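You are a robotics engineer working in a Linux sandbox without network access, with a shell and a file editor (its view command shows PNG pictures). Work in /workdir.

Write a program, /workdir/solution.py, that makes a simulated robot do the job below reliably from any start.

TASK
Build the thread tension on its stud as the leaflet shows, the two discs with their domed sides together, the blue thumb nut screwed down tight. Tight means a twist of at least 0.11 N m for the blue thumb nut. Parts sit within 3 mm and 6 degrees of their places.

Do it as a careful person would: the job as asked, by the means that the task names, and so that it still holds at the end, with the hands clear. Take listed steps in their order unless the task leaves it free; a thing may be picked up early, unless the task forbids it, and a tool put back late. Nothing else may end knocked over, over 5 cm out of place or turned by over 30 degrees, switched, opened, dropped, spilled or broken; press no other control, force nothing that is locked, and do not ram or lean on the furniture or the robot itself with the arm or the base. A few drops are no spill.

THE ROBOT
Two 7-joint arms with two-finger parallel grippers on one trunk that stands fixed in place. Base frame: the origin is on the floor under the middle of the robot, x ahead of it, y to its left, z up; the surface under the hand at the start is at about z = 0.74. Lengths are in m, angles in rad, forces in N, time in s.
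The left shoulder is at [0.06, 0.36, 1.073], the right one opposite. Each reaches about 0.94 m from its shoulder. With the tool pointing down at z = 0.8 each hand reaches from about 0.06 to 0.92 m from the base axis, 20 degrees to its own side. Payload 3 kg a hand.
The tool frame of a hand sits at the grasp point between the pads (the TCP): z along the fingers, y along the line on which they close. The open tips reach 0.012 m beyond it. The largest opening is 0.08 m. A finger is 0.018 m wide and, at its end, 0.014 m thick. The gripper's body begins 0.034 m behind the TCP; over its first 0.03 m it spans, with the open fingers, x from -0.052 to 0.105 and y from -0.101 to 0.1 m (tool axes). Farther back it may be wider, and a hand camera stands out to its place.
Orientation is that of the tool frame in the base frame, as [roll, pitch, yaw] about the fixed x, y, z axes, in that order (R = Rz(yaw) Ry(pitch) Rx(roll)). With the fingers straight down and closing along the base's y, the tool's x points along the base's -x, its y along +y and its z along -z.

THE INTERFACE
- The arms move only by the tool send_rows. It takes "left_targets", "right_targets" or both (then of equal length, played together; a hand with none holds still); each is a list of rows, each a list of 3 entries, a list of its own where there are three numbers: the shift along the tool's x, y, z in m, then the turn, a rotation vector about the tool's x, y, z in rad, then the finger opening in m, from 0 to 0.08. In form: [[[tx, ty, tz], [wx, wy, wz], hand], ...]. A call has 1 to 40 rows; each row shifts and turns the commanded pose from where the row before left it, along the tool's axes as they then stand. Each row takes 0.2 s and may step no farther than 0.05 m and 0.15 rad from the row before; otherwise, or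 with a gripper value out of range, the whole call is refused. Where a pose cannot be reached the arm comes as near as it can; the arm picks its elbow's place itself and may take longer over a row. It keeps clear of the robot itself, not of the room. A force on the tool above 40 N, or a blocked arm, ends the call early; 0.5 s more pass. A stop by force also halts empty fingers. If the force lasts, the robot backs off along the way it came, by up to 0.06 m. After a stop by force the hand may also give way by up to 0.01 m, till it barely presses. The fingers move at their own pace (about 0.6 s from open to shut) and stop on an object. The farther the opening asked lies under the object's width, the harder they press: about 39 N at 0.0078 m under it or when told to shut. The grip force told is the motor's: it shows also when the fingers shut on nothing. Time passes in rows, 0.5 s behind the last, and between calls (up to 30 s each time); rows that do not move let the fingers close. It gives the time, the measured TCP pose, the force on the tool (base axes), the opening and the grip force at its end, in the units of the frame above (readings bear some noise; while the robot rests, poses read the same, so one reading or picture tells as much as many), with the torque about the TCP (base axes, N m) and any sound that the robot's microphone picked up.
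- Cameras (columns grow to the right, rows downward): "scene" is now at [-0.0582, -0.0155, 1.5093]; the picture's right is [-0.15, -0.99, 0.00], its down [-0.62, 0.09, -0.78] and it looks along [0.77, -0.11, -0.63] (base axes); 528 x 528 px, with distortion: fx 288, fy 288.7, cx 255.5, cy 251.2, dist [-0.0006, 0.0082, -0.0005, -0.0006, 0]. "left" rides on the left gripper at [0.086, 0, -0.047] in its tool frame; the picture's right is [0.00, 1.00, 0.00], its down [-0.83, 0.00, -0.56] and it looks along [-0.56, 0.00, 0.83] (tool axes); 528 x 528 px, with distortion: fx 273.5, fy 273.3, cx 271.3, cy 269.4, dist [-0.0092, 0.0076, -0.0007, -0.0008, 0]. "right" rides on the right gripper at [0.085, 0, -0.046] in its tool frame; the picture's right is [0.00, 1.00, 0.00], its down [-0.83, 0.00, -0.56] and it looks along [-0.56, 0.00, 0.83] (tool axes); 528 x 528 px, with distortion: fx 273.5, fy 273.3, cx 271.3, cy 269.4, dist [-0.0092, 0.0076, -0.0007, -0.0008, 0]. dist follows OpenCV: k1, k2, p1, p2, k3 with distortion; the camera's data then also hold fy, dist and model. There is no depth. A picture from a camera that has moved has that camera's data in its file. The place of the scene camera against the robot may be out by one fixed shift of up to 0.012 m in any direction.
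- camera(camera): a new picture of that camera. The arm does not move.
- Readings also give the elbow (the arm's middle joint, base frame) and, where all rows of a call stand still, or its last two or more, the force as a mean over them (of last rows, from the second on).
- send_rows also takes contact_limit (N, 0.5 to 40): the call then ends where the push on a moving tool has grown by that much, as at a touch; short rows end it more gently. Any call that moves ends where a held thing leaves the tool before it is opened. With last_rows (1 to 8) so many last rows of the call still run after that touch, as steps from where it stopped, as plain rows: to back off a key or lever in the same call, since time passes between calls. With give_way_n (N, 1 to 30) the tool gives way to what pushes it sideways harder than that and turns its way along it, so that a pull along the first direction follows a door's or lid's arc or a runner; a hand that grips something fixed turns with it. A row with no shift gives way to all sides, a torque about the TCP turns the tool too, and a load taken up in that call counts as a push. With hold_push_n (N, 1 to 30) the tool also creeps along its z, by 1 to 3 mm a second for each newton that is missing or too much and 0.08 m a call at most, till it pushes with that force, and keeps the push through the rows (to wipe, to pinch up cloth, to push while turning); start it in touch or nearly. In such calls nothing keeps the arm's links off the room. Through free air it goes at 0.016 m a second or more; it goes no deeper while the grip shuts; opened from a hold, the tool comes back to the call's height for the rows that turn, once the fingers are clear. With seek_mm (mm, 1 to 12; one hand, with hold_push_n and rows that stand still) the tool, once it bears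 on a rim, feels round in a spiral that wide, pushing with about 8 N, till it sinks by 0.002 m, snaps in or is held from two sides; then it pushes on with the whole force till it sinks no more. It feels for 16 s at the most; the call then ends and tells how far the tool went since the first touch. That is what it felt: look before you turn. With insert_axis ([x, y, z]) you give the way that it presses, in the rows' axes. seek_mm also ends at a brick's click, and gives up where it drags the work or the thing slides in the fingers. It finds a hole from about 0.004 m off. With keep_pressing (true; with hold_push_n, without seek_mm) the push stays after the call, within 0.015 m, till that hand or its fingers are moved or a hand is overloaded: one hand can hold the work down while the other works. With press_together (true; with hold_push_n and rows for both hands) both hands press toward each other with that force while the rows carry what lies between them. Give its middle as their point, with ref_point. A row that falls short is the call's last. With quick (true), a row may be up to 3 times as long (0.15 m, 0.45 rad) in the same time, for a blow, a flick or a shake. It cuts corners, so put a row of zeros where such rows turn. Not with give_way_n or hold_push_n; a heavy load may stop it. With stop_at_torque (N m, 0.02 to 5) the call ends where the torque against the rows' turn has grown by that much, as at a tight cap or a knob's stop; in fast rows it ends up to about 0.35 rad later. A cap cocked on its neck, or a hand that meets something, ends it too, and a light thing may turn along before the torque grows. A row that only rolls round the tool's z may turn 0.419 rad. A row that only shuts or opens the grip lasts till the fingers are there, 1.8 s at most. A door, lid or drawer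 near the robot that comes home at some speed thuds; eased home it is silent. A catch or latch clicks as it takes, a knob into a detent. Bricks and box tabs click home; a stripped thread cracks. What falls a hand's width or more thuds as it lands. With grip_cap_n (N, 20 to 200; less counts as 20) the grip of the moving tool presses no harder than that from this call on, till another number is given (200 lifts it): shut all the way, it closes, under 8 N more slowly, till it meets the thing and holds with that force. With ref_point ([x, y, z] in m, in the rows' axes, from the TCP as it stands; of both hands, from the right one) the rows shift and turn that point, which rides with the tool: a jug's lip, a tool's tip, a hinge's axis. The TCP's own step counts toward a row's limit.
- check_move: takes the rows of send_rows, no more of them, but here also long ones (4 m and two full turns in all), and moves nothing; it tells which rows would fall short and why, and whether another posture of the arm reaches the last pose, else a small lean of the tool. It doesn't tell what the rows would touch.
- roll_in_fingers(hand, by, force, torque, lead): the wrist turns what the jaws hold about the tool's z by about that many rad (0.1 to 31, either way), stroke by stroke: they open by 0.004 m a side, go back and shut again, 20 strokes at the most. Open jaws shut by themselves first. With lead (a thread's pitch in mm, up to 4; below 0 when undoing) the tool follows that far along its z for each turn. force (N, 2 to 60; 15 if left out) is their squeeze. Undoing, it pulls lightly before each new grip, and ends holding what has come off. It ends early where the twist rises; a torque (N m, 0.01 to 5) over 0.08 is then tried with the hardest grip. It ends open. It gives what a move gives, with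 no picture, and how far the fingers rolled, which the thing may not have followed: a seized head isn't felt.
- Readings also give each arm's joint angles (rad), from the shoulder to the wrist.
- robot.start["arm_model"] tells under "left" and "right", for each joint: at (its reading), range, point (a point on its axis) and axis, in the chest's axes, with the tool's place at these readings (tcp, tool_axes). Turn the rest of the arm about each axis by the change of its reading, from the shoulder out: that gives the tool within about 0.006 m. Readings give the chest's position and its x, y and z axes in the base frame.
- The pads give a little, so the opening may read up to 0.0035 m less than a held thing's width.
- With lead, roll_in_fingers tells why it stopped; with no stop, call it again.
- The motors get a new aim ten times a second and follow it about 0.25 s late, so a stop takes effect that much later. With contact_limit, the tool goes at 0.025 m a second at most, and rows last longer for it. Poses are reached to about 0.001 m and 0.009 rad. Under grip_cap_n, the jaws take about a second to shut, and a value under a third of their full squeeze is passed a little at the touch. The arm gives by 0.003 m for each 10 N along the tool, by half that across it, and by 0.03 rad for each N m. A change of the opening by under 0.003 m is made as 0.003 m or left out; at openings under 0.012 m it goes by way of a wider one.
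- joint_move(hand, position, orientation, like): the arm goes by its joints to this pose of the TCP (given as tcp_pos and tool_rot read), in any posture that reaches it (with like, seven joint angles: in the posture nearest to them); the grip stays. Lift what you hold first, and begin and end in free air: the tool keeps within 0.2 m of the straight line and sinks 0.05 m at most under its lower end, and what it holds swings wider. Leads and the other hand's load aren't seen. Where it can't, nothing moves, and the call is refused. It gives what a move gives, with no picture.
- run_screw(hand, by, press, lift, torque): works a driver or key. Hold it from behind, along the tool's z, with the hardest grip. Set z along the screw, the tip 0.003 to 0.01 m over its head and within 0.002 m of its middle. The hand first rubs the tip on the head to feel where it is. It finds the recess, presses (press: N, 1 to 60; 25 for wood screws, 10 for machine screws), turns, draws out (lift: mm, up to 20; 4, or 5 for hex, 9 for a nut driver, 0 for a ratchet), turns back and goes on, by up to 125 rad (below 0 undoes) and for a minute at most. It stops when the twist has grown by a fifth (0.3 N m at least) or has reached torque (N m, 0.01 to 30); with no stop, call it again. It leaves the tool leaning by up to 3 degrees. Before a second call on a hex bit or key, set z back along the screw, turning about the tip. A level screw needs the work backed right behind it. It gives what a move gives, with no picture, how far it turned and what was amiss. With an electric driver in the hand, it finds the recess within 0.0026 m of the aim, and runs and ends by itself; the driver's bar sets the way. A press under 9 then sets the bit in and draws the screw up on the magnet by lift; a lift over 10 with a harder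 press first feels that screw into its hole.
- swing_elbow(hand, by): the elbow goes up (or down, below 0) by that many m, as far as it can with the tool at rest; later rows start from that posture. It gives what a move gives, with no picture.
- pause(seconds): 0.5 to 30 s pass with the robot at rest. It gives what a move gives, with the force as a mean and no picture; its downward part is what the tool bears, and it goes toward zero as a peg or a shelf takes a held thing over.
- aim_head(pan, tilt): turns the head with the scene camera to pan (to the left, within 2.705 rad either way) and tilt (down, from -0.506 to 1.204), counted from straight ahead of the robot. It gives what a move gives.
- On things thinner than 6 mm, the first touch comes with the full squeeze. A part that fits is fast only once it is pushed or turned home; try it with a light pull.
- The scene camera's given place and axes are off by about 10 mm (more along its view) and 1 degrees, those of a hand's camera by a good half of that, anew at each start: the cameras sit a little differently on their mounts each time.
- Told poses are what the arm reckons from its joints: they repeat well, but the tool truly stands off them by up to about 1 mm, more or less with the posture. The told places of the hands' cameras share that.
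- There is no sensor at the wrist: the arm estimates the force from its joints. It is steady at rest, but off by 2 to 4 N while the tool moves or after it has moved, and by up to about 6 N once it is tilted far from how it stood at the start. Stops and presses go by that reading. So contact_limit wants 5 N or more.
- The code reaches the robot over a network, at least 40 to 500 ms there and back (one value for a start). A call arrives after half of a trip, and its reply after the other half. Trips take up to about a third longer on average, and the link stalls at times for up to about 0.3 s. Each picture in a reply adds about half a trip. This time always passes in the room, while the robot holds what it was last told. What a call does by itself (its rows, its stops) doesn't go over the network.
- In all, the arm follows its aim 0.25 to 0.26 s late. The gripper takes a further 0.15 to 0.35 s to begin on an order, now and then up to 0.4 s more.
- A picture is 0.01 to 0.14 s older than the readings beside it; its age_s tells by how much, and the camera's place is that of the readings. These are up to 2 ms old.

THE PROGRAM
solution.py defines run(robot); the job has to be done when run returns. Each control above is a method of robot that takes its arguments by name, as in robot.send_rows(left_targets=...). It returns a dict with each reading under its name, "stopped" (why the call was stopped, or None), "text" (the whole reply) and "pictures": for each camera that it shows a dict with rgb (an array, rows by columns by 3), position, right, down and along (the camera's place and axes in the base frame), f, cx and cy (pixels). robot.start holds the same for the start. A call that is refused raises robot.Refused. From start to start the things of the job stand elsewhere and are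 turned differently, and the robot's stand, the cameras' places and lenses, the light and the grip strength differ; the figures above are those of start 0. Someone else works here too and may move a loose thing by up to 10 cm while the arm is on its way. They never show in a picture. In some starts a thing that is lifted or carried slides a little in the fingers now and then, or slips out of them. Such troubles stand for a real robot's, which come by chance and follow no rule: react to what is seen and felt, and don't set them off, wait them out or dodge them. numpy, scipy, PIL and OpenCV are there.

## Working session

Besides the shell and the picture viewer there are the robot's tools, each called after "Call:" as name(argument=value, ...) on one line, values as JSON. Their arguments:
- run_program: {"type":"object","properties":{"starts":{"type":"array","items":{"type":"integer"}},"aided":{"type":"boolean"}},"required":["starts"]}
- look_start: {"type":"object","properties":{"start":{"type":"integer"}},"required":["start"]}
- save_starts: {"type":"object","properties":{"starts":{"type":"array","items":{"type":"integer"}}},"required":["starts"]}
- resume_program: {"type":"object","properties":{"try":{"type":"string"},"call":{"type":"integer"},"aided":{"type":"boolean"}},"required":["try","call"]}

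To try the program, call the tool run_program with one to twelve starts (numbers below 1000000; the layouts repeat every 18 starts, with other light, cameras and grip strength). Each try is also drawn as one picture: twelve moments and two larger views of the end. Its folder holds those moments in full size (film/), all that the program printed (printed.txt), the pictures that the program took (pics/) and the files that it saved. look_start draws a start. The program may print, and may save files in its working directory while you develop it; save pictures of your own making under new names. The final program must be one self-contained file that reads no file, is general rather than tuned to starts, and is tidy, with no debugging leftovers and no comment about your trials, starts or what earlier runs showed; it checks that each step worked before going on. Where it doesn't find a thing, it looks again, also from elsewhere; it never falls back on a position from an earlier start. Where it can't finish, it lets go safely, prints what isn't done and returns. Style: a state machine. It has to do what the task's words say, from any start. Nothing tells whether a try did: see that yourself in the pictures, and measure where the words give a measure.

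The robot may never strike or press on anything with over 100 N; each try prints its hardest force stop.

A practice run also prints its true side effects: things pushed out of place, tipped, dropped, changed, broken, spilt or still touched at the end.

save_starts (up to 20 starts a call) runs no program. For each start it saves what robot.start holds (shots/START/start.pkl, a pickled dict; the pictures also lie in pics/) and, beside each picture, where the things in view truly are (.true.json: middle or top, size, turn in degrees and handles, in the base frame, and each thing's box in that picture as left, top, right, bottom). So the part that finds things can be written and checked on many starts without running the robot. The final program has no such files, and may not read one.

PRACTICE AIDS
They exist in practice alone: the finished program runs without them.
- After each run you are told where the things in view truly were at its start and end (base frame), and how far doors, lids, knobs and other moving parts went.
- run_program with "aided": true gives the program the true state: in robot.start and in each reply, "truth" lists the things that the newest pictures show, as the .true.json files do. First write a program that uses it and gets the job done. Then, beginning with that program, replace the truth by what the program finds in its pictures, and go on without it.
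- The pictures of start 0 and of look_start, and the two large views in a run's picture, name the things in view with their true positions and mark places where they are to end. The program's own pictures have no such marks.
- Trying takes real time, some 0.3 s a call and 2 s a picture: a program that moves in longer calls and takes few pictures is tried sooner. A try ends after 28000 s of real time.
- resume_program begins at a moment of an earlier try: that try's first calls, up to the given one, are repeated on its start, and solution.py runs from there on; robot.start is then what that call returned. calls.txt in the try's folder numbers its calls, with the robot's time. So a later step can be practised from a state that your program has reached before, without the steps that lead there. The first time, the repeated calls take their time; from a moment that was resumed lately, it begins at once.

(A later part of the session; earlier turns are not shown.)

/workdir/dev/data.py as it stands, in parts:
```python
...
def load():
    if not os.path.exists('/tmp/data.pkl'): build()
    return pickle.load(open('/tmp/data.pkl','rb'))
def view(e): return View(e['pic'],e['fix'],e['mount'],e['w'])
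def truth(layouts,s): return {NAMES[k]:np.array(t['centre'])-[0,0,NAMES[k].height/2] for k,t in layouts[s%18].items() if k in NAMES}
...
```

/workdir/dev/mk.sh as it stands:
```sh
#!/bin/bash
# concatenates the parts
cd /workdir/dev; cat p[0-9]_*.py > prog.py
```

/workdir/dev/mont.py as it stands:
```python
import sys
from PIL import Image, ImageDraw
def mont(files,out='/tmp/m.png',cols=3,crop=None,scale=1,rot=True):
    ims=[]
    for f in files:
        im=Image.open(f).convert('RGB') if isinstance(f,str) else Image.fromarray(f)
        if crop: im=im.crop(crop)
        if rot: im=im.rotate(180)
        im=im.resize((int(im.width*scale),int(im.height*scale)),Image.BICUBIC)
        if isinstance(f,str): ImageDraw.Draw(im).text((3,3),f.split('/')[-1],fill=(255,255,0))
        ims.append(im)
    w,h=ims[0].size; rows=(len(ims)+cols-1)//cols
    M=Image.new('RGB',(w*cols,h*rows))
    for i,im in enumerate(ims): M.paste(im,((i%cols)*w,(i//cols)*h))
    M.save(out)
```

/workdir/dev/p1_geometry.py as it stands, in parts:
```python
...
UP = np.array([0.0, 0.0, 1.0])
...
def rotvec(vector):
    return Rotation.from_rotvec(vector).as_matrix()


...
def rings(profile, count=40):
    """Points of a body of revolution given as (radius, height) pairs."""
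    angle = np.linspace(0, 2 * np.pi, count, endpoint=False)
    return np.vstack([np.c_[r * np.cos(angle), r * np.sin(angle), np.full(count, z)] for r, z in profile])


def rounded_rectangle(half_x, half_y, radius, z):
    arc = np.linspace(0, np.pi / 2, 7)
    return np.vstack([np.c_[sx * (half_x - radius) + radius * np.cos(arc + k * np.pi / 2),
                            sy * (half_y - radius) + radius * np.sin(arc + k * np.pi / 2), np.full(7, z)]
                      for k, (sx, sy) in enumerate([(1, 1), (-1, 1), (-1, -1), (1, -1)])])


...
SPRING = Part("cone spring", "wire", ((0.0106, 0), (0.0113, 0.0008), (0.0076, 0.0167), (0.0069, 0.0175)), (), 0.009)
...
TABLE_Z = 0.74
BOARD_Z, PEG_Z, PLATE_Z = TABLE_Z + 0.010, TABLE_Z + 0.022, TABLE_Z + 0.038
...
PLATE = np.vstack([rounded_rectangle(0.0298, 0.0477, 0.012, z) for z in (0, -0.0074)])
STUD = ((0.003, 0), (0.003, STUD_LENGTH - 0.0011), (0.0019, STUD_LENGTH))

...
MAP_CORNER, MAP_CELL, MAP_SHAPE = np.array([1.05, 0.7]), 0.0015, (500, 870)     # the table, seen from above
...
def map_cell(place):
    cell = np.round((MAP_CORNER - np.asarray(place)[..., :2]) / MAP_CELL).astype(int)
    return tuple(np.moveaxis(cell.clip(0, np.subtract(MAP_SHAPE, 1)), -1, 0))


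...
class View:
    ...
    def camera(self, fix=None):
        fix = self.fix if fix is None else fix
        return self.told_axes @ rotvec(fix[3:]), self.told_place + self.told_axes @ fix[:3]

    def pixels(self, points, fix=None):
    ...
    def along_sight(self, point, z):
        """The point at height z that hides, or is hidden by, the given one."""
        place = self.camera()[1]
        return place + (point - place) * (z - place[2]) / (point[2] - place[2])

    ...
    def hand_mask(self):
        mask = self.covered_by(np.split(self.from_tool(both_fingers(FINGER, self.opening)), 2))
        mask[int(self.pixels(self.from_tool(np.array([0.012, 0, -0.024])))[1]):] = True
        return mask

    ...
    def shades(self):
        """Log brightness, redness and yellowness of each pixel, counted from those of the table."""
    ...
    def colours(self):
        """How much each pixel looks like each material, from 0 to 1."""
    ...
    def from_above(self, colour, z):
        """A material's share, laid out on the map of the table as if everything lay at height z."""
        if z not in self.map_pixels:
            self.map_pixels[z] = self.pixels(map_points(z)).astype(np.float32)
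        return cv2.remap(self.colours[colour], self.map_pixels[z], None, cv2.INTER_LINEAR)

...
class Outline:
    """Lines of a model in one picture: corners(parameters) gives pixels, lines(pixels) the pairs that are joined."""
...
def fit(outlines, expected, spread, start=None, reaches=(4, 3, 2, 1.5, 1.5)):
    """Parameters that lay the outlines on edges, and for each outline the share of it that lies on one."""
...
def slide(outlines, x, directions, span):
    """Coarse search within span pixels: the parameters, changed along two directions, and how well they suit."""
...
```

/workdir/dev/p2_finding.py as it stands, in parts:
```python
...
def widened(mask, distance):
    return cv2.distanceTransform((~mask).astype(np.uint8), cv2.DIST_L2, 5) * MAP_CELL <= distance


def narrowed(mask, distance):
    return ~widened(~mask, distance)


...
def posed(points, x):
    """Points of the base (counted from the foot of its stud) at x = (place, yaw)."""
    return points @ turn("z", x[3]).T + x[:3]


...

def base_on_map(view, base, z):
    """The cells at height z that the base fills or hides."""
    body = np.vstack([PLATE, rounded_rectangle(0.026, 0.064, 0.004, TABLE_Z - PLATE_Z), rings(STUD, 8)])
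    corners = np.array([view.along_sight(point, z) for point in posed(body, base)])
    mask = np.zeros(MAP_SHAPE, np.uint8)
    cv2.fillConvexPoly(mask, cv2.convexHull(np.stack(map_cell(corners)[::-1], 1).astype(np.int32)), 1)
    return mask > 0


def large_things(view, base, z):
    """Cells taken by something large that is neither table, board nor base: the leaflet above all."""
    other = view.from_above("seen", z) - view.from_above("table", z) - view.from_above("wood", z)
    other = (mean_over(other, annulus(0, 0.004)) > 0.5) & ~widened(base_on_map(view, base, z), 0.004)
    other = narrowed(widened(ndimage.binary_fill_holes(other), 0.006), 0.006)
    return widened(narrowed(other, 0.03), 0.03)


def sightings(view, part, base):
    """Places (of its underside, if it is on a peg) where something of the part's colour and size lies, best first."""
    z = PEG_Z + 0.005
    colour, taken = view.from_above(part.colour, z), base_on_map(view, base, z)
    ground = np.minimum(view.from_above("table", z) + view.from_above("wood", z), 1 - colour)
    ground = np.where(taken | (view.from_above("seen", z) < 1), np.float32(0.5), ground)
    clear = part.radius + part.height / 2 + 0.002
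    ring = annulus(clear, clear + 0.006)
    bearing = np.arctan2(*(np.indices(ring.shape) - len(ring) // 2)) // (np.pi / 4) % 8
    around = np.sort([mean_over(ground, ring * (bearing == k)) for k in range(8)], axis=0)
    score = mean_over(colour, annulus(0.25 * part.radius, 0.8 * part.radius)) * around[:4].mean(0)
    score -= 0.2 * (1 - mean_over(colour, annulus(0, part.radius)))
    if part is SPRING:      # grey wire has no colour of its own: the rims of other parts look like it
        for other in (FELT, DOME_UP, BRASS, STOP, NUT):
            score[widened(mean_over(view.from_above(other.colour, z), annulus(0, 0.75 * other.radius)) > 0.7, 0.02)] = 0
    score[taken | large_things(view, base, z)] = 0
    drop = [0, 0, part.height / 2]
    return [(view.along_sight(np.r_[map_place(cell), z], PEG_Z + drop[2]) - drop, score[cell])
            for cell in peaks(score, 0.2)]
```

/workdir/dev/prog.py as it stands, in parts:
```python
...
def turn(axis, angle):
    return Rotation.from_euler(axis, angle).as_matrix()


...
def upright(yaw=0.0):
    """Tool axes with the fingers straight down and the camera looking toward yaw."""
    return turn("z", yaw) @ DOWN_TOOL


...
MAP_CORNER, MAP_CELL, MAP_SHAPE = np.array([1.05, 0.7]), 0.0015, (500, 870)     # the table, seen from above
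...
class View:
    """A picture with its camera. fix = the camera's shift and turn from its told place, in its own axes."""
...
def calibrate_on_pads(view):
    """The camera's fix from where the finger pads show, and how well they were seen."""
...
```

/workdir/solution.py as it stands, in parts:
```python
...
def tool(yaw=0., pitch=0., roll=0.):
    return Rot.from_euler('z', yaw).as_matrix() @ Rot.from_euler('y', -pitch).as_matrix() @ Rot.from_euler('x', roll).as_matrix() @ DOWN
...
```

```bash
cd /workdir/dev && python3 - <<'EOF'
s=open('p2_finding.py').read()
s=s.replace('''def base_on_map(view, base, z):
    """The cells at height z that the base fills or hides."""
    body = np.vstack([PLATE, rounded_rectangle(0.026, 0.064, 0.004, TABLE_Z - PLATE_Z), rings(STUD, 8)])
    corners = np.array([view.along_sight(point, z) for point in posed(body, base)])
    mask = np.zeros(MAP_SHAPE, np.uint8)
    cv2.fillConvexPoly(mask, cv2.convexHull(np.stack(map_cell(corners)[::-1], 1).astype(np.int32)), 1)
    return mask > 0
''','''def hull_of(cells):
    mask = np.zeros(MAP_SHAPE, np.uint8)
    if len(cells[0]):
        cv2.fillConvexPoly(mask, cv2.convexHull(np.stack(cells[::-1], 1).astype(np.int32)), 1)
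    return mask > 0


def base_on_map(view, base, z):
    """The cells at height z that the base fills or hides."""
    return hull_of(map_cell([view.along_sight(point, z) for point in posed(np.vstack([BASE, rings(STUD, 8)]), base)]))


def table_top(view, z):
    """The cells at height z that lie over the table, as far as the picture shows it."""
    return widened(hull_of(np.nonzero(narrowed(view.from_above("table", z) > 0.5, 0.012))), 0.002)
''')
s=s.replace("score[taken | large_things(view, base, z)] = 0","score[taken | large_things(view, base, z) | ~table_top(view, z)] = 0")
s+='''

def part_points(part, points, pose):
    """Points of a part at pose = (place of its underside, lean about x and y)."""
    middle = UP * part.height / 2
    return (points - middle) @ rotvec([pose[3], pose[4], 0]).T + middle + pose[:3]


def part_outlines(view, part, frame=lambda points: points):
    def outline(profile, lines):
        points = rings(profile)
        return Outline(view, lambda x: view.pixels(frame(part_points(part, points, x))), lines, view.hand_mask)
    return [outline(part.profile, silhouette)] + [outline([crease], closed_line) for crease in part.creases]


def sample(view, image, points):
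    """The values of an image at those of the points that are in view."""
    u, v = view.pixels(points).round().astype(int).T
    inside = (u >= 0) & (u < view.size) & (v >= 0) & (v < view.size)
    u, v = u[inside], v[inside]
    return image[v, u][~view.hand_mask[v, u]]


def face_points(part, pose):
    """Points of a part that a camera above it sees, clear of its hole and its rim."""
    height = 0.6 * part.height if part is SPRING else part.height
    return part_points(part, rings([(share * part.radius, height) for share in (0.45, 0.55, 0.65, 0.75)]), pose)


def colour_match(view, part, pose, frame=lambda points: points):
    shares = sample(view, view.colours[part.colour], frame(face_points(part, pose)))
    return shares.mean() if len(shares) > 20 else 0.0


def locate(view, part, guess, heights, span=0.012):
    """Pose of a part that lies flat near the guess, at one of the heights, and how sure that is."""
    middle, outlines, found = UP * part.height / 2, part_outlines(view, part), []
    for z in heights:
        pose = np.r_[view.along_sight(guess[:3] + middle, z + middle[2]) - middle, 0, 0]
        reach = span * view.focal[0] / np.linalg.norm(pose[:3] - view.camera()[1])
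        pose, _ = slide(outlines, pose, np.eye(5)[:2], int(reach) + 1)
        pose, support = fit(outlines, pose, [0.01, 0.01, 0.0005, 1e-4, 1e-4], reaches=(3, 2, 1.5, 1.5))
        found.append((pose, support[0] * min(1, 1.5 * colour_match(view, part, pose))))
    return found
'''
open('p2_finding.py','w').write(s)
s=open('p1_geometry.py').read()
s=s.replace('''STUD = ((0.003''','''BASE = np.vstack([PLATE, rounded_rectangle(0.026, 0.064, 0.004, TABLE_Z - PLATE_Z)])
STUD = ((0.003''')
open('p1_geometry.py','w').write(s)
EOF
./mk.sh; cat > t_loc.py <<'EOF'
from data import *
from collections import defaultdict
import time
D,lay=load(); R=defaultdict(list); rng=np.random.default_rng(0); t=time.time();n=0
for i,e in enumerate(D):
    if not e['tag'].startswith('c:'): continue
    v=view(e); tr=truth(lay,e['s'])
    for p,c in tr.items():
        if np.linalg.norm(c[:2]-v.tcp[:2])>.075: continue
        f=locate(v,p,c+np.r_[rng.normal(size=2)*.003,0],(PEG_Z,BOARD_Z,TABLE_Z,PLATE_Z)); n+=1
        l=sample(v,v.shades[...,0],face_points(p,f[0][0])); 
        R[p].append(np.r_[(f[0][0][:3]-c)*1e3,[x[1] for x in f],l.std(),np.percentile(l,90)-np.percentile(l,10)])
print((time.time()-t)/n)
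for p,a in R.items():
    a=np.array(a); print(p.name,len(a)); print('  mean',a.mean(0),'\n  min ',a.min(0),'\n  max ',a.max(0),'wrong',(a[:,3:7].argmax(1)!=0).sum())
EOF
python3 t_loc.py
```

```text
0.050798372268676756
tension disc, dome up 21
  mean [ 0.02 -0.11  0.48  0.8   0.51  0.4   0.53  0.15  0.3 ] 
  min  [-1.15 -0.96 -0.09  0.61  0.33  0.32  0.38  0.07  0.09] 
  max  [1.77 0.71 1.2  0.94 0.64 0.5  0.62 0.23 0.65] wrong 0
cone spring 13
  mean [ 0.47 -0.18 -0.4   0.91  0.77  0.71  0.49  0.22  0.56] 
  min  [-0.94 -0.95 -0.62  0.78  0.62  0.6   0.36  0.17  0.42] 
  max  [ 1.53  0.83 -0.16  0.98  0.92  0.79  0.6   0.3   0.76] wrong 2
blue thumb nut 21
  mean [ 0.21 -0.14 -0.22  1.    0.35  0.36  0.45  0.02  0.04] 
  min  [-1.02 -1.13 -0.79  0.98  0.3   0.04  0.37  0.01  0.02] 
  max  [1.75 0.66 0.27 1.   0.42 0.59 0.51 0.04 0.1 ] wrong 0
brass release washer 16
  mean [ 0.14 -0.14 -0.1   0.83  0.71  0.38  0.51  0.02  0.04] 
  min  [-1.06 -1.04 -0.27  0.66  0.44  0.28  0.44  0.01  0.02] 
  max  [2.07 0.72 0.15 0.93 0.87 0.55 0.66 0.03 0.09] wrong 4
red felt washer 23
  mean [-0.31 -0.18 -0.06  0.79  0.67  0.43  0.52  0.03  0.09] 
  min  [-2.54 -1.37 -0.31  0.63  0.55  0.33  0.44  0.02  0.05] 
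  max  [1.08 0.49 0.19 0.88 0.8  0.54 0.63 0.06 0.17] wrong 2
tension disc, dome down 15
  mean [-0.55  0.09  0.68  0.63  0.44  0.34  0.44  0.01  0.03] 
  min  [-2.01 -1.05  0.26  0.6   0.32  0.3   0.2   0.    0.01] 
  max  [0.58 1.33 1.22 0.67 0.59 0.38 0.57 0.03 0.07] wrong 0
black stop washer 16
  mean [ 0.01  0.11 -0.21  1.    0.45  0.54  0.42  0.04  0.09] 
  min  [-1.67 -0.86 -0.43  1.    0.4   0.37  0.31  0.03  0.05] 
  max  [1.5  1.13 0.08 1.   0.52 0.73 0.58 0.06 0.14] wrong 0
```

```bash
cd /workdir/dev && cat > t_clear.py <<'EOF'
from data import *
D,lay=load(); best=pickle.load(open('/tmp/bases.pkl','rb'))
print([ (t['size'],t['tilt']) for s in range(18) for k,t in lay[s].items() if k[0]=='leaflet'][:2])
def sd(mask): return MAP_CELL*(ndimage.distance_transform_edt(~mask)-ndimage.distance_transform_edt(mask))
F,Lf=np.meshgrid(np.linspace(-.105,.052,12),np.linspace(-.101,.101,15)); BODY=np.c_[F.ravel(),Lf.ravel()]
ims=[]
for s in range(18):
    base=best[s]; tall=np.zeros(MAP_SHAPE,bool)
    for e in D:
        if e['s']%18==s and not e['tag'].startswith('c:'):
            v=view(e); m=large_things(v,base,TABLE_Z)
            if e['tag']=='start':
                m[230:]=0
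            tall|=m
    T=sd(tall); out=[]
    lf=[t for k,t in lay[s].items() if k[0]=='leaflet']
    if lf:
        c=np.array(lf[0]['centre'][:2]); n=np.array([np.cos(np.radians(lf[0]['yaw']-90)),np.sin(np.radians(lf[0]['yaw']-90))])
        d=next((k for k in np.arange(0,.2,.001) if not tall[map_cell(c+n*k)]),None)
    else: d=None
    for p,c in list(truth(lay,s).items())+[(None,base[:3])]:
        r=[]
        for yaw in np.radians(np.arange(-70,71,5)):
            R2=turn('z',yaw)[:2,:2]; g=T[map_cell(BODY@R2.T+c[:2])].min()
            q=(base[:2]-c[:2])@R2; gs=max(q[0]-.052,-.105-q[0],abs(q[1])-.101)-.003 if p else 1
            r.append((min(g,gs,.015)-.0001*abs(yaw),yaw,g,gs))
        b=max(r)
        if b[0]<.0149: out.append(f"{p.name[:6]+p.name[-2:] if p else 'STUD'}:{np.degrees(b[1]):.0f}/{b[2]*1e3:.0f}/{b[3]*1e3:.0f}")
    print(s,d and round(d,3),*out)
    im=np.dstack([tall*120]*3).astype(np.uint8)
    for c in list(truth(lay,s).values())+[base]: cv2.circle(im,tuple(int(k) for k in map_cell(c)[::-1]),9,(0,255,0),-1)
    ims.append(im)
from mont import mont
mont(ims,'/tmp/m.png',4,scale=.4,rot=False)
EOF
python3 t_clear.py
```

```text
[([0.42, 0.193, 0.265], 0), ([0.42, 0.193, 0.265], 0)]
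0 None
1 None
2 0.091
3 0.096
4 0.098
5 0.087
6 0.098
7 0.092
8 None
9 0.096
10 None
11 0.087
12 0.093 tensiown:5/14/126 black er:-15/3/8
13 0.093
14 None
15 0.093
16 0.092
17 None
```

View /tmp/m.png

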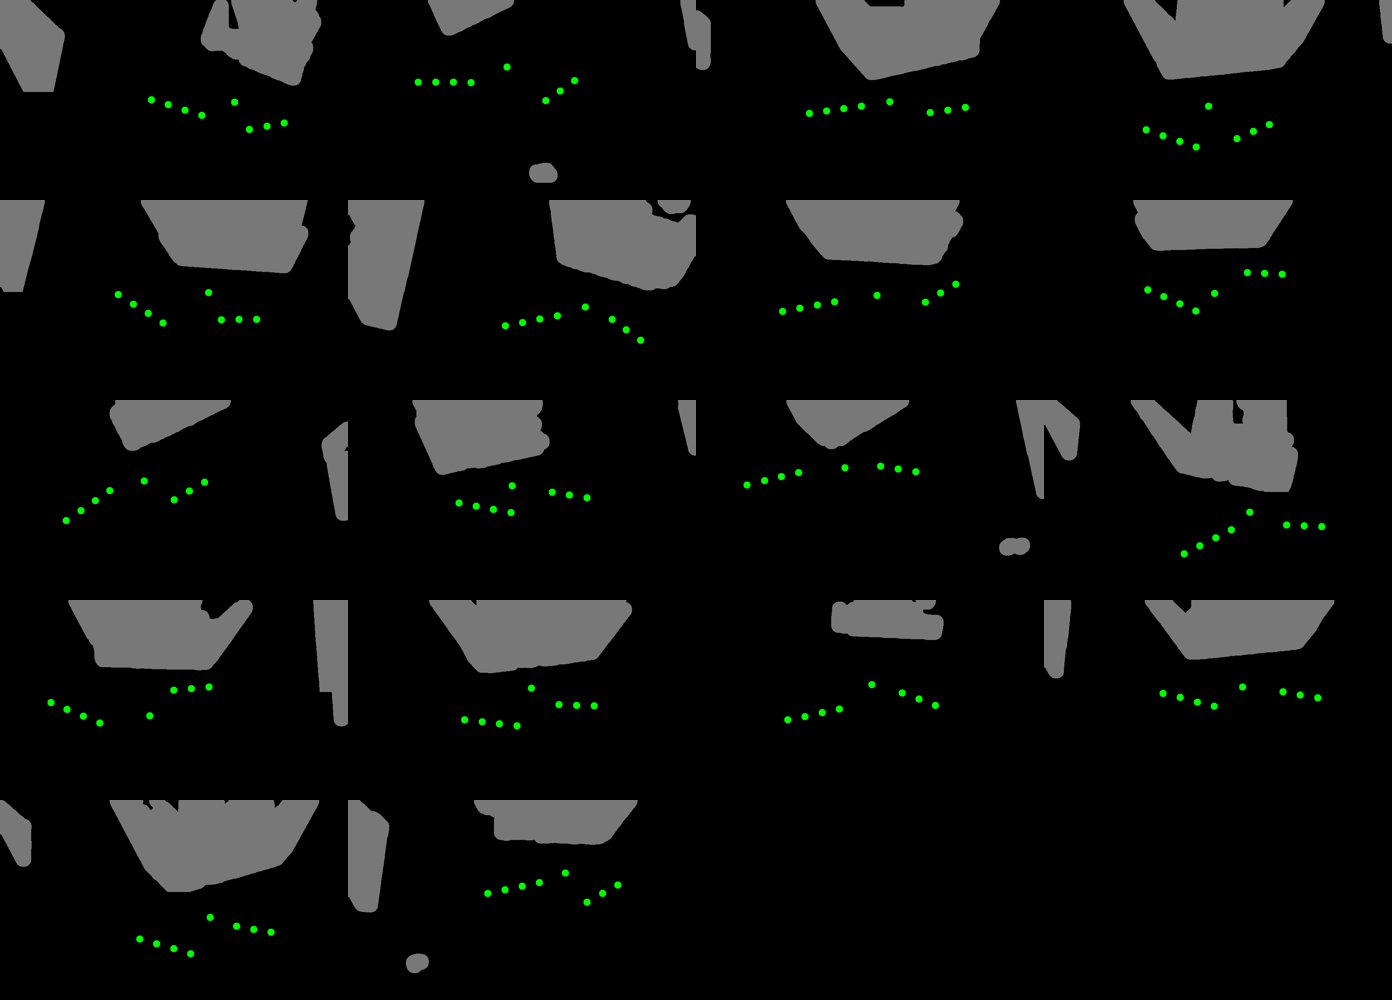

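```bash
cd /workdir/dev && cat e4.py e5.py | cut -c1-220; head -c 1500 ../runs/006_start0/printed.txt; echo; tail -c 2500 ../runs/007_start0/printed.txt
```

```text
def run(robot):
    A=Arm(robot,'right'); L=Arm(robot,'left')
    L.go([0.35,0.45,1.05])
    T={ (t['name'],t['tilt']):np.array(t['centre']) for t in robot.start['truth']}
    S=np.array([0.669,-0.1753,0.8255]); B=np.array([-0.001,0,0])
    for k,d in [(('red felt washer',0),.03),(('tension disc',0),.034),(('tension disc',180),.034),(('brass release washer',0),.027),(('cone spring',0),.023),(('black stop washer',0),.02),(('blue thumb nut',0),.024)]:
        print('=====',k); n=k[0]
        c=T[k].copy()+B; c[2]=0.764 if 'nut' not in n else 0.768
        A.go(c+[0,0,0.06],tool(0,0),d+0.016)
        A.go(c+[0,0,0.025]); A.shot('hover')
        print(A.fine(c+[0,0,0.007],step=0.01)); A.shot('open')
        A.grip(0,grip_cap_n=30); A.shot('shut',n)
        A.go(c+[0,0,0.02],step=0.005); A.go([c[0],c[1],0.81])
        Q=np.array([0.50,-0.1,0.757])
        A.go([Q[0],Q[1],0.81]); A.go(Q)
        A.go(Q-[0,0,0.012],step=0.002,contact_limit=5); A.shot('touch',n)
        A.grip(d+0.012); A.go(Q+[0,0,0.025]); t=A.shot('table',n)
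        t=min(t,key=lambda t:np.linalg.norm(np.array(t[0])-Q)); Q[:2]=(t[0]+B)[:2]
        A.fine(Q); A.go(Q-[0,0,0.012],step=0.002,contact_limit=5); A.rep('tips')
        A.go(A.p+[0,0,0.0005]); A.grip(0); A.shot('tshut',n)
        A.go(Q+[0,0,0.01],step=0.004); A.go([Q[0],Q[1],0.86]); 
        A.go([S[0]+B[0],S[1],0.86]); A.shot('over',n)
        print(A.fine(S+B+[0,0,0.016],step=0.01))
        A.go(S+B+[0,0,-0.005],step=0.002,contact_limit=6); A.shot('on',n)
        if 'nut' in n: break
        if A.last['stopped']:
            r=A.send([[[0,0,0],[0,0,0],0]]*3,hold_push_n=6,seek_mm=3); print(r['text'].split('time:')[0], r['text'][-300:]); A.shot('seek',n)
        A.grip(d+0.01); A.go(S+[0,0,0.04]); A.shot('after',n)
    pickle.dump(LOG,open('log.pkl','wb'))
def run(robot):
    A=Arm(robot,'right'); A.aim=tool(0,0)
    T={('tension disc',180):[.502,-.1,.742],('brass release washer',0):[0.618, -0.056, 0.764],('cone spring',0):[0.677, 0.133, 0.771],('black stop washer',0):[0.565, -0.235, 0.764],('blue thumb nut',0):[0.638, 0.007, 0.7
    S=np.array([0.669,-0.1753,0.8255]); B=np.array([-0.001,0,0])
    for k,d in [(('tension disc',180),.034),(('brass release washer',0),.027),(('cone spring',0),.023),(('black stop washer',0),.02),(('blue thumb nut',0),.024)]:
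        print('=====',k); n=k[0]
        c=np.array(T[k])+B; c[2]=0.764 if 'nut' not in n else 0.768
        Q=np.array([0.501,-0.1,0.757])
        if 'disc' not in n:
            A.go(c+[0,0,0.06],tool(0,0),d+0.016)
            A.go(c+[0,0,0.025]); A.shot('hover')
            A.fine(c+[0,0,0.007],step=0.01); A.shot('open')
            A.grip(0,grip_cap_n=30); A.shot('shut',n)
            A.go(c+[0,0,0.02],step=0.005); A.go([c[0],c[1],0.81])
        if 'disc' not in n and 'brass' not in n:
            A.go([Q[0],Q[1],0.81]); A.go(Q)
            A.go(Q-[0,0,0.012],step=0.002,contact_limit=5); A.shot('touch',n)
            A.grip(d+0.012); A.go(Q+[0,0,0.025]); t=A.shot('table',n)
            if t: t=min(t,key=lambda t:np.linalg.norm(np.array(t[0])-Q)); Q[:2]=(t[0]+B)[:2]
        if 'brass' not in n:
            A.fine(Q); A.go(Q-[0,0,0.012],step=0.002,contact_limit=5)
            A.go(A.p+[0,0,0.0005]); A.grip(0); A.shot('tshut',n)
            A.go(Q+[0,0,0.01],step=0.004)
        A.go([A.p[0],A.p[1],0.86]); 
        A.go([S[0]+B[0],S[1],0.86]); A.shot('over',n)
        A.fine(S+B+[0,0,0.016],step=0.01)
        A.go(S+B+[0,0,-0.005],step=0.002,contact_limit=6); A.shot('on',n)
        pickle.dump(LOG,open('log.pkl','wb'))
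        if 'nut' in n: break
        if A.last['stopped']:
            r=A.send([[[0,0,0],[0,0,0],0]]*3,hold_push_n=6,seek_mm=3); print(r['text'].split('time:')[0], r['text'][-300:]); A.shot('seek',n)
        A.grip(d+0.01); A.go(S+[0,0,0.04]); A.shot('after',n)
===== ('red felt washer', 0)
[[0.2, -0.5, -1.4], [0.2, 0.5, 0.5], [0.3, -0.5, 0.2], [0.0, 0.0, -0.1]]
shut 14.9 [0.5758, -0.2997, 0.7711] F [1.2, 0.6, -1.0] w 0.0288 27.0  [([0.577, -0.3, 0.764], 0)]
   STOP stopped in row 4 (right hand): the force on the tool changed by as much as was asked; the commanded pose now lies on the row's line, as far along as t
touch 24.0 [0.5004, -0.1002, 0.7525] F [2.1, -1.3, 2.2] w 0.0288 27.2  [([0.502, -0.1, 0.746], 0)]
table 27.2 [0.5001, -0.1004, 0.7817] F [-0.1, -0.4, -0.8] w 0.0416 0.1  [([0.502, -0.1, 0.742], 0)]
   STOP stopped in row 4 (right hand): the force on the tool changed by as much as was asked; the commanded pose now lies on the row's line, as far along as t
tips 34.4 [0.5013, -0.0999, 0.7523] F [-0.2, -0.6, 0.5] w 0.0416 0.1  
tshut 37.7 [0.5003, -0.0995, 0.7525] F [-0.4, 0.6, -0.9] w 0.0284 26.7  [([0.502, -0.1, 0.742], 0)]
over 43.8 [0.669, -0.1747, 0.8596] F [0.0, 0.7, -1.3] w 0.0284 26.7  [([0.67, -0.175, 0.849], 0)]
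[[-0.9, -0.4, 0.4], [-0.1, 0.3, -0.8], [0.0, 0.2, 0.3], [0.2, -0.1, 0.2]]
on 52.8 [0.6683, -0.1751, 0.8204] F [0.8, 0.0, 1.2] w 0.0284 27.0  [([0.669, -0.175, 0.81], 1)]
after 56.4 [0.6688, -0.1752, 0.8646] F [0.3, -0.7, -0.6] w 0.0404 0.0  [([0.67, -0.175, 0.78], 0)]
===== ('tension disc', 0)
[[0.8, 0.4, 0.5], [-0.2, -0.2, 0.1]]
shut 66.7 [0.6567, 0.0697, 0.7709] F [0.6, -0.1, 0.0] w 0.032 26.8  [([0.658, 0.069, 0.764], 0), ([0.589, -0.365, 0.764], 180)]
   STOP stopped in row 5 (right hand): the force on th
.0] w 0.0188 26.9  [([0.502, -0.1, 0.745], 0)]
table 265.8 [0.5006, -0.1001, 0.7816] F [1.1, 0.0, -2.7] w 0.032 0.1  [([0.502, -0.1, 0.742], 0)]
   STOP stopped in row 4 (right hand): the force on the tool changed by as much as was asked; the commanded pose now lies on the row's line, as far along as t
tshut 275.9 [0.5013, -0.1003, 0.7526] F [0.4, -0.5, 0.1] w 0.0184 26.6  [([0.502, -0.1, 0.742], 0)]
over 282.2 [0.6677, -0.1763, 0.8606] F [0.1, 0.1, -0.6] w 0.0184 26.8  [([0.669, -0.176, 0.85], 1)]
   STOP stopped in row 11 (right hand): the force on the tool changed by as much as was asked; the commanded pose now lies on the row's line, as far along as 
on 291.2 [0.6682, -0.1751, 0.825] F [1.2, -0.6, -0.2] w 0.0184 26.5  [([0.669, -0.175, 0.814], 0)]
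   STOP stopped in row 3 (right hand): it sank and bears again, or is held from two sides; the commanded pose is now the measured one
 rst touch: [-0.0008, -0.0004, -0.0003]
chest position: [0.0001, 0.0001, 1.073]
chest axes: [[1.0, 0.0, 0.0], [0.0, 1.0, 0.0], [0.0, 0.0, 1.0]]
head pan, tilt: [-0.147, 0.675]
stopped in row 3 (right hand): it sank and bears again, or is held from two sides; the commanded pose is now the measured one
seek 297.1 [0.6677, -0.1758, 0.8247] F [2.3, 1.7, 0.4] w 0.0184 26.8  [([0.669, -0.175, 0.814], 1)]
after 300.8 [0.6684, -0.1749, 0.8657] F [1.1, -0.7, -2.1] w 0.0296 0.1  [([0.669, -0.175, 0.814], 0)]
===== ('blue thumb nut', 0)
shut 312.9 [0.6367, 0.0069, 0.7748] F [1.3, 0.3, 0.0] w 0.0228 27.4  [([0.638, 0.007, 0.768], 0)]
   STOP stopped in row 5 (right hand): the force on the tool changed by as much as was asked; the commanded pose now lies on the row's line, as far along as t
touch 322.1 [0.5018, -0.0994, 0.7529] F [0.1, 0.4, 1.1] w 0.0228 26.8  [([0.503, -0.1, 0.746], 0)]
table 325.5 [0.5012, -0.1004, 0.7823] F [1.5, 0.1, -1.5] w 0.0356 0.1  [([0.503, -0.1, 0.746], 0)]
   STOP stopped in row 5 (right hand): the force on the tool changed by as much as was asked; the commanded pose now lies on the row's line, as far along as t
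tshut 335.8 [0.5019, -0.1002, 0.7526] F [1.6, -0.2, 0.6] w 0.0228 26.4  [([0.503, -0.1, 0.746], 0)]
over 341.8 [0.669, -0.1755, 0.8597] F [-0.1, 0.2, -1.6] w 0.0228 26.6  [([0.67, -0.176, 0.853], 1)]
   STOP stopped in row 5 (right hand): the force on the tool changed by as much as was asked; the commanded pose now lies on the row's line, as far along as t
on 349.5 [0.6682, -0.1751, 0.8351] F [1.7, -1.0, 1.0] w 0.0228 26.7  [([0.669, -0.175, 0.828], 0)]
```

```bash
cd /workdir/dev && cat > p3_arm.py <<'EOF'


# ---------------------------------------------------------------- the arms

class Arm:
    """One arm with its hand camera. place and axes follow the commanded pose of the tool."""

    def __init__(self, robot, side):
        self.robot, self.side, self.reply = robot, side, robot.start
        self.outward = 1 if side == "left" else -1
        self.shoulder = np.array([0.06, 0.36 * self.outward])
        self.place, self.axes = self.told_pose()
        self.opening = 0.08
        picture = robot.start["pictures"][side]
        told = View(picture)
        self.mount = self.axes.T @ told.told_axes, self.axes.T @ (told.told_place - self.place)
        self.fix, self.fix_support = calibrate_on_pads(View(picture, mount=self.mount, opening=self.width))

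    def read(self, name):
        return np.array(self.reply[f"{self.side}_{name}"], float)

    def told_pose(self):
        return self.read("tcp_pos"), turn("xyz", self.read("tool_rot"))

    @property
    def width(self):
        return float(self.read("width"))

    def distance(self, place):
        return np.linalg.norm(place[:2] - self.shoulder)

    def look(self):
        """A new picture. Its camera data give the tool's pose more steadily than the readings do."""
        view = View(self.robot.camera(camera=self.side)["pictures"][self.side], self.fix, self.mount, self.width)
        self.place, self.axes = view.tcp, view.tool_axes
        return view

    def send(self, rows, **limits):
        """Plays the rows; true if they ran to their end and the tool is where it was sent."""
        for first in range(0, len(rows), 40):
            self.reply = self.robot.send_rows(**{f"{self.side}_targets": rows[first:first + 40]}, **limits)
            if self.reply["stopped"]:
                break
        if self.reply["stopped"] or np.linalg.norm(self.read("tcp_pos") - self.place) > 0.005:
            self.place, self.axes = self.told_pose()
            return False
        return True

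    def rows_to(self, place, axes=None, stride=0.035, swing=0.13):
        """Rows along a straight line to a pose; place and axes then stand at its end."""
        twist = np.zeros(3) if axes is None else Rotation.from_matrix(self.axes.T @ axes).as_rotvec()
        count = int(max(np.linalg.norm(place - self.place) / stride, np.linalg.norm(twist) / swing)) + 1
        shift, rows = (place - self.place) / count, []
        for _ in range(count):
            rows.append([(self.axes.T @ shift).tolist(), (twist / count).tolist(), self.opening])
            self.axes = self.axes @ rotvec(twist / count)
        self.place = np.array(place)
        return rows

    def still_rows(self, count=1, opening=None):
        self.opening = self.opening if opening is None else float(opening)
        return [[[0, 0, 0], [0, 0, 0], self.opening]] * count

    def move(self, place, axes=None, stride=0.035, swing=0.13, **limits):
        return self.send(self.rows_to(place, axes, stride, swing), **limits)

    def lower(self, z, touch=8):
        """Goes straight down to z; false if the hand touches something on the way."""
        return self.move(np.r_[self.place[:2], z], stride=0.004, contact_limit=touch)

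    def grip(self, opening, **limits):
        return self.send(self.still_rows(1, opening), **limits)

    def twist(self):
        """The torque about the vertical that the tool bears at rest."""
        self.send(self.still_rows(3))
        return self.read("torque")[2]
EOF
./mk.sh; cat > e9.py <<'EOF'
def run(robot):
    import pickle
    st=pickle.load(open('/workdir/shots/0/start.pkl','rb')) if False else None
    class R:  # resumed start has no pictures
        pass
    A=Arm.__new__(Arm); A.robot,A.side,A.reply=robot,'right',robot.start; A.place,A.axes=A.told_pose(); A.opening=0.
    def tr():
        r=robot.camera(camera='right'); return [(t['centre'][2],t['yaw'],t['tilt']) for t in r['truth'] if t['name'][:4]=='blue']
    def rep(tag): print(tag,A.reply['time'],A.read('tcp_pos'),round(A.read('tool_rot')[2],3),'F',A.read('force'),'T',A.read('torque')[2],'w',A.width,(A.reply['stopped'] or '')[:140],A.reply.get('sound',''))
    P=A.place.copy(); a,b=1.0,-1.0
    for i in range(26):
        rows=A.still_rows(1,0.032)+A.rows_to(P,upright(a),swing=0.4)+A.still_rows(1,0)
        A.send(rows,grip_cap_n=20)
        if i<2: rep('back')
        P=P-UP*0.001*(a-b)/2/np.pi
        ok=A.move(P,upright(b),swing=0.3,stop_at_torque=0.12); rep(f'stroke{i} {tr() if i%3==0 or not ok else ""}')
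        if not ok: break
    print('hold',A.twist()); A.grip(0.032); print('open',A.twist()); 
    A.move(P,upright(0.5)); A.move(P,upright(0.4)); print('base',A.twist()); A.grip(0,grip_cap_n=200); print('shut',A.twist(),A.read('gripper_force'))
    y=0.4
    for i in range(10):
        y-=0.04; A.send(A.rows_to(P,upright(y))+A.still_rows(3)); rep(f'step {tr()}')
        if i in(4,9):
            A.grip(0.032); print('open',A.twist()); A.grip(0); print('shut',A.twist())
EOF
cat prog.py e9.py > ../solution.py
```

```text
(no output)
```

Call:
resume_program(try="007_start0", call=253, aided=true)

```text
start 0: the program ran to its end; ended at 405 s after 39 calls; force stops 0; side effects: tension thumb is still touched; picture: runs/011_start0/film.png
truly, at the start (base frame, m): red felt washer middle [0.577, -0.3, 0.764], turned -79.0 degrees; tension disc middle [0.658, 0.07, 0.764], turned -107.0 degrees; tension disc middle [0.589, -0.365, 0.764], turned -79.0 degrees; brass release washer middle [0.618, -0.056, 0.764], turned -107.0 degrees; cone spring middle [0.677, 0.133, 0.771], turned -107.0 degrees; black stop washer middle [0.565, -0.235, 0.764], turned -79.0 degrees; blue thumb nut middle [0.638, 0.007, 0.768], turned -107.0 degrees; short peg board middle [0.577, -0.3, 0.753], turned -79.0 degrees; long peg board middle [0.648, 0.038, 0.753], turned -107.0 degrees
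truly, at the end (base frame, m): tension disc middle [0.669, -0.175, 0.784], turned -108.0 degrees; tension disc middle [0.669, -0.175, 0.789], turned -77.0 degrees; brass release washer middle [0.669, -0.175, 0.793], turned -107.0 degrees; cone spring middle [0.668, -0.174, 0.804], turned -102.0 degrees; black stop washer middle [0.669, -0.175, 0.814], turned -78.0 degrees; blue thumb nut middle [0.669, -0.175, 0.828], turned -133.0 degrees; short peg board middle [0.577, -0.3, 0.753], turned -80.0 degrees; leaflet middle [0.883, -0.258, 0.873], turned -112.0 degrees; long peg board middle [0.648, 0.038, 0.753], turned -107.0 degrees
back 353.1 [ 0.6692 -0.1754  0.8348] -2.143 F [ 4.1  0.1 -0.3] T -0.21 w 0.0228  
stroke0 [(0.828, -110.0, 0)] 354.3 [ 0.6692 -0.1754  0.8348] -2.201 F [1.5 0.1 0.8] T -0.11 w 0.0228 stopped in row 2 (right hand): the torque grew by the amount asked; the commanded pose is now the measured one 
hold -0.12
open -0.14
base -0.16
shut 0.0 39.0
step [(0.828, -112.0, 0)] 369.3 [ 0.6678 -0.1757  0.8352] -2.784 F [-0.2  0.1 -0.1] T -0.1 w 0.0224  
step [(0.828, -115.0, 0)] 371.8 [ 0.6678 -0.1756  0.8352] -2.826 F [ 0.  -0.3 -0.3] T -0.12 w 0.0224  
step [(0.828, -117.0, 0)] 374.1 [ 0.6678 -0.1756  0.8352] -2.866 F [0.3 0.  0.4] T -0.18 w 0.0224  
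step [(0.828, -119.0, 0)] 376.6 [ 0.6678 -0.1755  0.8352] -2.906 F [-0.7 -0.6 -0.3] T -0.01 w 0.0224  
step [(0.828, -122.0, 0)] 379.0 [ 0.6677 -0.1755  0.8352] -2.946 F [ 0.9 -0.2 -0.6] T -0.04 w 0.0224  
open -0.05
shut -0.03
step [(0.828, -124.0, 0)] 387.6 [ 0.6677 -0.1754  0.8352] -2.979 F [ 0.6 -0.2  0. ] T -0.07 w 0.0224  
step [(0.828, -126.0, 0)] 390.2 [ 0.6677 -0.1754  0.8352] -3.019 F [0.6 1.  0.3] T -0.16 w 0.0224  
step [(0.828, -129.0, 0)] 392.6 [ 0.6677 -0.1753  0.8351] -3.067 F [ 0.6  0.8 -0.2] T -0.09 w 0.0224  
step [(0.828, -131.0, 0)] 395.1 [ 0.6677 -0.1752  0.8351] -3.102 F [ 1.6  0.5 -1.3] T -0.12 w 0.0224  
step [(0.828, -133.0, 0)] 397.6 [ 0.6677 -0.1752  0.8351] -3.14 F [0.3 0.4 0.5] T -0.14 w 0.0224  
open -0.18
shut -0.17
```

```bash
cd /workdir/dev && cut -c1-250 ../runs/009_start0/printed.txt; cut -c1-300 ../runs/008_start0/printed.txt | head -30
cat > e9.py <<'EOF'
def run(robot):
    A=Arm.__new__(Arm); A.robot,A.side,A.reply=robot,'right',robot.start; A.place,A.axes=A.told_pose(); A.opening=0.
    def tr():
        r=robot.camera(camera='right'); return [(t['centre'][2],t['yaw'],t['tilt']) for t in r['truth'] if t['name'][:4]=='blue']
    def rep(tag): print(tag,A.reply['time'],A.read('tcp_pos'),round((A.read('tool_rot')[2])%(2*np.pi)-np.pi,3),'F',A.read('force'),'T',A.read('torque')[2],'w',A.width,(A.reply['stopped'] or '')[:140],A.reply.get('sound',''))
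    P=A.place.copy()
    for by in (0.8,1.2,1.5,2.0):
        A.send(A.still_rows(1,0.032)+A.rows_to(P,upright(by/2),swing=0.4),grip_cap_n=200); rep('back')
        A.reply=robot.roll_in_fingers(hand='right',by=by,force=15,torque=0.2,lead=1.0); A.place,A.axes=A.told_pose()
        rep(f"roll {by} {A.reply['fingers rolled']} {A.reply['strokes']} {tr()}"); P[2]-=0.001*by/2/np.pi
    a,b=1.0,-1.0
    for i in range(19):
        A.send(A.still_rows(1,0.032)+A.rows_to(P,upright(a),swing=0.4)+A.still_rows(1,0),grip_cap_n=20)
        P=P-UP*0.001*(a-b)/2/np.pi
        ok=A.move(P,upright(b),swing=0.3,stop_at_torque=0.3); rep(f'stroke{i} {tr() if i%3==0 or i>12 or not ok else ""}')
    print('hold',A.twist()); A.grip(0.032); print('open',A.twist()); 
    for cap in (20,30,200):
        A.move(P,upright(0.4)); A.grip(0,grip_cap_n=cap); print('shut',A.twist(),A.read('gripper_force'))
        A.move(P,upright(0.1),swing=0.05); print('hold',A.twist(),tr()); A.grip(0.032); print('open',A.twist(),tr()); 
    A.move(P,upright(0.4)); A.reply=robot.roll_in_fingers(hand='right',by=0.8,force=15,torque=0.2,lead=1.0); rep(f"roll {A.reply['fingers rolled']} {A.reply['strokes']} {tr()}")
EOF
cat prog.py e9.py > ../solution.py
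```

```text
0.05 424.4 [0.6692, -0.1751, 0.8338] -0.839 None 7.156 10 {}
    [('blac', 0.814, -78.0, 0), ('blue', 0.827, -153.0, 0)]
0.05 493.4 [0.6689, -0.1749, 0.8319] 2.357 None 12.531 8 {}
    [('blac', 0.814, -78.0, 0), ('blue', 0.825, -151.0, 0)]
0.12 511.1 [0.6692, -0.1753, 0.8314] 1.44 None 3.002 2 {}
    [('blac', 0.814, -78.0, 0), ('blue', 0.825, 37.0, 0)]
0.16 536.2 [0.6693, -0.1755, 0.8303] 1.573 None 3.002 3 {}
    [('blac', 0.814, -78.0, 0), ('blue', 0.824, -135.0, 0)]
0.2 560.6 [0.6693, -0.1752, 0.8298] 1.709 None 3.002 3 {}
    [('blac', 0.814, -78.0, 0), ('blue', 0.824, 52.0, 0)]
0.2 584.6 [0.6692, -0.1749, 0.8295] 1.846 None 3.002 3 {}
    [('blac', 0.814, -78.0, 0), ('blue', 0.823, -120.0, 0)]
0.25 609.2 [0.6695, -0.1755, 0.8293] 1.985 None 3.002 3 {}
    [('blac', 0.814, -78.0, 0), ('blue', 0.823, 69.0, 0)]
0.3 640.7 [0.6694, -0.1752, 0.8287] 2.127 None 3.002 4 {}
    [('blac', 0.814, -78.0, 0), ('blue', 0.822, -104.0, 0)]
0.4 667.6 [0.6698, -0.1757, 0.8294] 2.279 None 3.002 3 {}
    [('blac', 0.814, -78.0, 0), ('blue', 0.822, -123.0, 0)]
0.55 687.6 [0.6693, -0.176, 0.8295] 1.379 None 3.002 2 {}
    [('blac', 0.814, -78.0, 0), ('blue', 0.822, -123.0, 0)]
0.8 712.9 [0.6691, -0.1762, 0.8294] 1.525 None 3.002 3 {}
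    [('blac', 0.814, -78.0, 0), ('blue', 0.822, -124.0, 0)]
roll 378.1 [0.6686, -0.1752, 0.8344] F [0.9, -1.3, 0.0] w 0.0356 0.1  [-0.01, 0.19, 0.03]
    None | 75]
fingers rolled: 6.283
strokes: 4 ['left_mean force', 'right_mean force', 'fingers rolled', 'strokes']
    [('cone', 0.804, -102.0, 0), ('blac', 0.814, -78.0, 0), ('blue', 0.827, -106.0, 0)]
roll 407.4 [0.6691, -0.1751, 0.8337] F [0.7, 0.3, 0.7] w 0.0356 0.2  [-0.07, 0.22, -0.1]
    None | 75]
fingers rolled: 6.283
strokes: 4 ['left_mean force', 'right_mean force', 'fingers rolled', 'strokes']
    [('cone', 0.804, -102.0, 0), ('blac', 0.814, -78.0, 0), ('blue', 0.826, -106.0, 0)]
roll 437.2 [0.6693, -0.1751, 0.8332] F [1.6, 0.3, 0.0] w 0.0356 0.1  [-0.13, 0.17, -0.13]
    None | 75]
fingers rolled: 6.283
strokes: 4 ['left_mean force', 'right_mean force', 'fingers rolled', 'strokes']
    [('cone', 0.804, -102.0, 0), ('blac', 0.814, -78.0, 0), ('blue', 0.825, -106.0, 0)]
roll 466.8 [0.6692, -0.175, 0.8323] F [0.1, -0.3, 0.6] w 0.0356 0.0  [-0.05, 0.01, -0.03]
    None | 75]
fingers rolled: 6.283
strokes: 4 ['left_mean force', 'right_mean force', 'fingers rolled', 'strokes']
    [('cone', 0.804, -102.0, 0), ('blac', 0.814, -78.0, 0), ('blue', 0.824, -106.0, 0)]
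roll 496.8 [0.669, -0.175, 0.8308] F [0.5, -0.1, 0.0] w 0.0356 0.2  [-0.12, 0.09, 0.14]
    None | 75]
fingers rolled: 6.283
strokes: 4 ['left_mean force', 'right_mean force', 'fingers rolled', 'strokes']
    [('cone', 0.804, -102.0, 0), ('blac', 0.814, -78.0, 0), ('blue', 0.823, -106.0, 0)]
roll 526.8 [0.6688, -0.175, 0.83] F [0.6, 0.5, 0.6] w 0.036 0.0  [-0.22, 0.22, -0.02]
    None | 75]
fingers rolled: 6.283
strokes: 4 ['left_mean force', 'right_mean force', 'fingers rolled', 'strokes']
    [('cone', 0.804, -102.0, 0), ('blac', 0.814, -78.0, 0), ('blue', 0.822, -105.0, 0)]
```

Call:
resume_program(try="007_start0", call=253, aided=true)

```text
start 0: the program ran to its end; ended at 592 s after 94 calls; force stops 0; side effects: none; picture: runs/012_start0/film.png
truly, at the start (base frame, m): red felt washer middle [0.577, -0.3, 0.764], turned -79.0 degrees; tension disc middle [0.658, 0.07, 0.764], turned -107.0 degrees; tension disc middle [0.589, -0.365, 0.764], turned -79.0 degrees; brass release washer middle [0.618, -0.056, 0.764], turned -107.0 degrees; cone spring middle [0.677, 0.133, 0.771], turned -107.0 degrees; black stop washer middle [0.565, -0.235, 0.764], turned -79.0 degrees; blue thumb nut middle [0.638, 0.007, 0.768], turned -107.0 degrees; short peg board middle [0.577, -0.3, 0.753], turned -79.0 degrees; long peg board middle [0.648, 0.038, 0.753], turned -107.0 degrees
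truly, at the end (base frame, m): red felt washer middle [0.67, -0.175, 0.78], turned -79.0 degrees; tension disc middle [0.669, -0.175, 0.784], turned -109.0 degrees; tension disc middle [0.669, -0.175, 0.789], turned -77.0 degrees; brass release washer middle [0.669, -0.175, 0.793], turned -107.0 degrees; cone spring middle [0.668, -0.174, 0.804], turned -103.0 degrees; black stop washer middle [0.669, -0.175, 0.814], turned -78.0 degrees; blue thumb nut middle [0.669, -0.175, 0.822], turned -128.0 degrees; short peg board middle [0.577, -0.3, 0.753], turned -80.0 degrees; leaflet middle [0.883, -0.258, 0.873], turned -112.0 degrees; long peg board middle [0.648, 0.038, 0.753], turned -107.0 degrees
[5.3 2.6 1.1] T -0.18 w 0.0232  
stroke1  406.9 [ 0.6682 -0.1739  0.8346] -1.005 F [5.6 5.2 0.5] T -0.1 w 0.0232  
stroke2  414.1 [ 0.6685 -0.1737  0.8342] -1.002 F [6.  3.2 0.9] T -0.09 w 0.0228  
stroke3 [(0.826, -162.0, 0)] 420.8 [ 0.6683 -0.1739  0.8341] -1.004 F [ 7.7  3.7 -1.9] T -0.06 w 0.0228  
stroke4  428.5 [ 0.6683 -0.1735  0.834 ] -1.004 F [ 3.7  3.  -0.2] T 0.0 w 0.0228  
stroke5  435.2 [ 0.6686 -0.1739  0.8344] -1.0 F [ 6.7  2.3 -0.7] T -0.05 w 0.0232  
stroke6 [(0.825, -153.0, 0)] 442.2 [ 0.6682 -0.1735  0.8342] -1.003 F [ 2.7  3.1 -0.7] T -0.04 w 0.0232  
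stroke7  450.0 [ 0.6688 -0.1742  0.8345] -0.999 F [5.1 1.4 0. ] T 0.03 w 0.0232  
stroke8  456.6 [ 0.6682 -0.1738  0.834 ] -1.004 F [1.4 1.5 0.6] T -0.16 w 0.0232  
stroke9 [(0.824, -135.0, 0)] 463.8 [ 0.6684 -0.1737  0.8349] -0.999 F [ 4.3  1.5 -0.1] T -0.01 w 0.0228  
stroke10  471.2 [ 0.6684 -0.1737  0.834 ] -1.004 F [2.7 0.9 0.3] T -0.22 w 0.0228  
stroke11  478.2 [ 0.6682 -0.1738  0.8347] -0.998 F [5.8 2.3 0.1] T -0.04 w 0.0228  
stroke12 [(0.823, -126.0, 0)] 484.9 [ 0.6684 -0.1739  0.8343] -1.0 F [ 5.4  2.3 -1.1] T -0.12 w 0.0232  
stroke13 [(0.823, 117.0, 0)] 493.1 [ 0.6684 -0.1736  0.8344] -0.997 F [ 2.9  2.8 -1.3] T -0.06 w 0.0232  
stroke14 [(0.823, 2.0, 0)] 500.8 [ 0.6683 -0.174   0.8342] -1.0 F [ 1.5 -1.   7. ] T -0.12 w 0.0232  
stroke15 [(0.822, -102.0, 0)] 509.2 [ 0.6679 -0.1732  0.8298] -0.995 F [ 5.   1.3 -0.2] T -0.01 w 0.0228  
stroke16 [(0.822, -121.0, 0)] 517.8 [ 0.6674 -0.173   0.8299] -0.889 F [ 2.6 -1.2  0.2] T 0.02 w 0.0232 stopped in row 7 (right hand): the torque grew by the amount asked; the commanded pose is now the measured one 
stroke17 [(0.822, -121.0, 0)] 523.7 [ 0.6688 -0.1756  0.8291] 0.683 F [ 0.6 -0.7 -0.5] T 0.16 w 0.0232 stopped in row 3 (right hand): the torque grew by the amount asked; the commanded pose is now the measured one 
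stroke18 [(0.822, -121.0, 0)] 528.8 [ 0.6686 -0.1757  0.8283] 0.669 F [ 0.2 -1.   1. ] T 0.07 w 0.0232 stopped in row 3 (right hand): the torque grew by the amount asked; the commanded pose is now the measured one 
hold 0.0
open -0.08
shut -0.21 17.8
hold -0.02 [(0.822, -121.0, 0)]
open -0.12 [(0.822, -121.0, 0)]
shut -0.04 26.3
hold 0.06 [(0.822, -126.0, 0)]
open 0.03 [(0.822, -126.0, 0)]
shut 0.06 39.2
hold 0.03 [(0.822, -128.0, 0)]
open -0.19 [(0.822, -128.0, 0)]
roll 0.279 2 [(0.822, -128.0, 0)] 590.8 [ 0.6683 -0.1752  0.8279] 0.108 F [ 0.8 -1.1  0. ] T -0.09 w 0.0368 the twist at the wrist rose to the torque asked for
```

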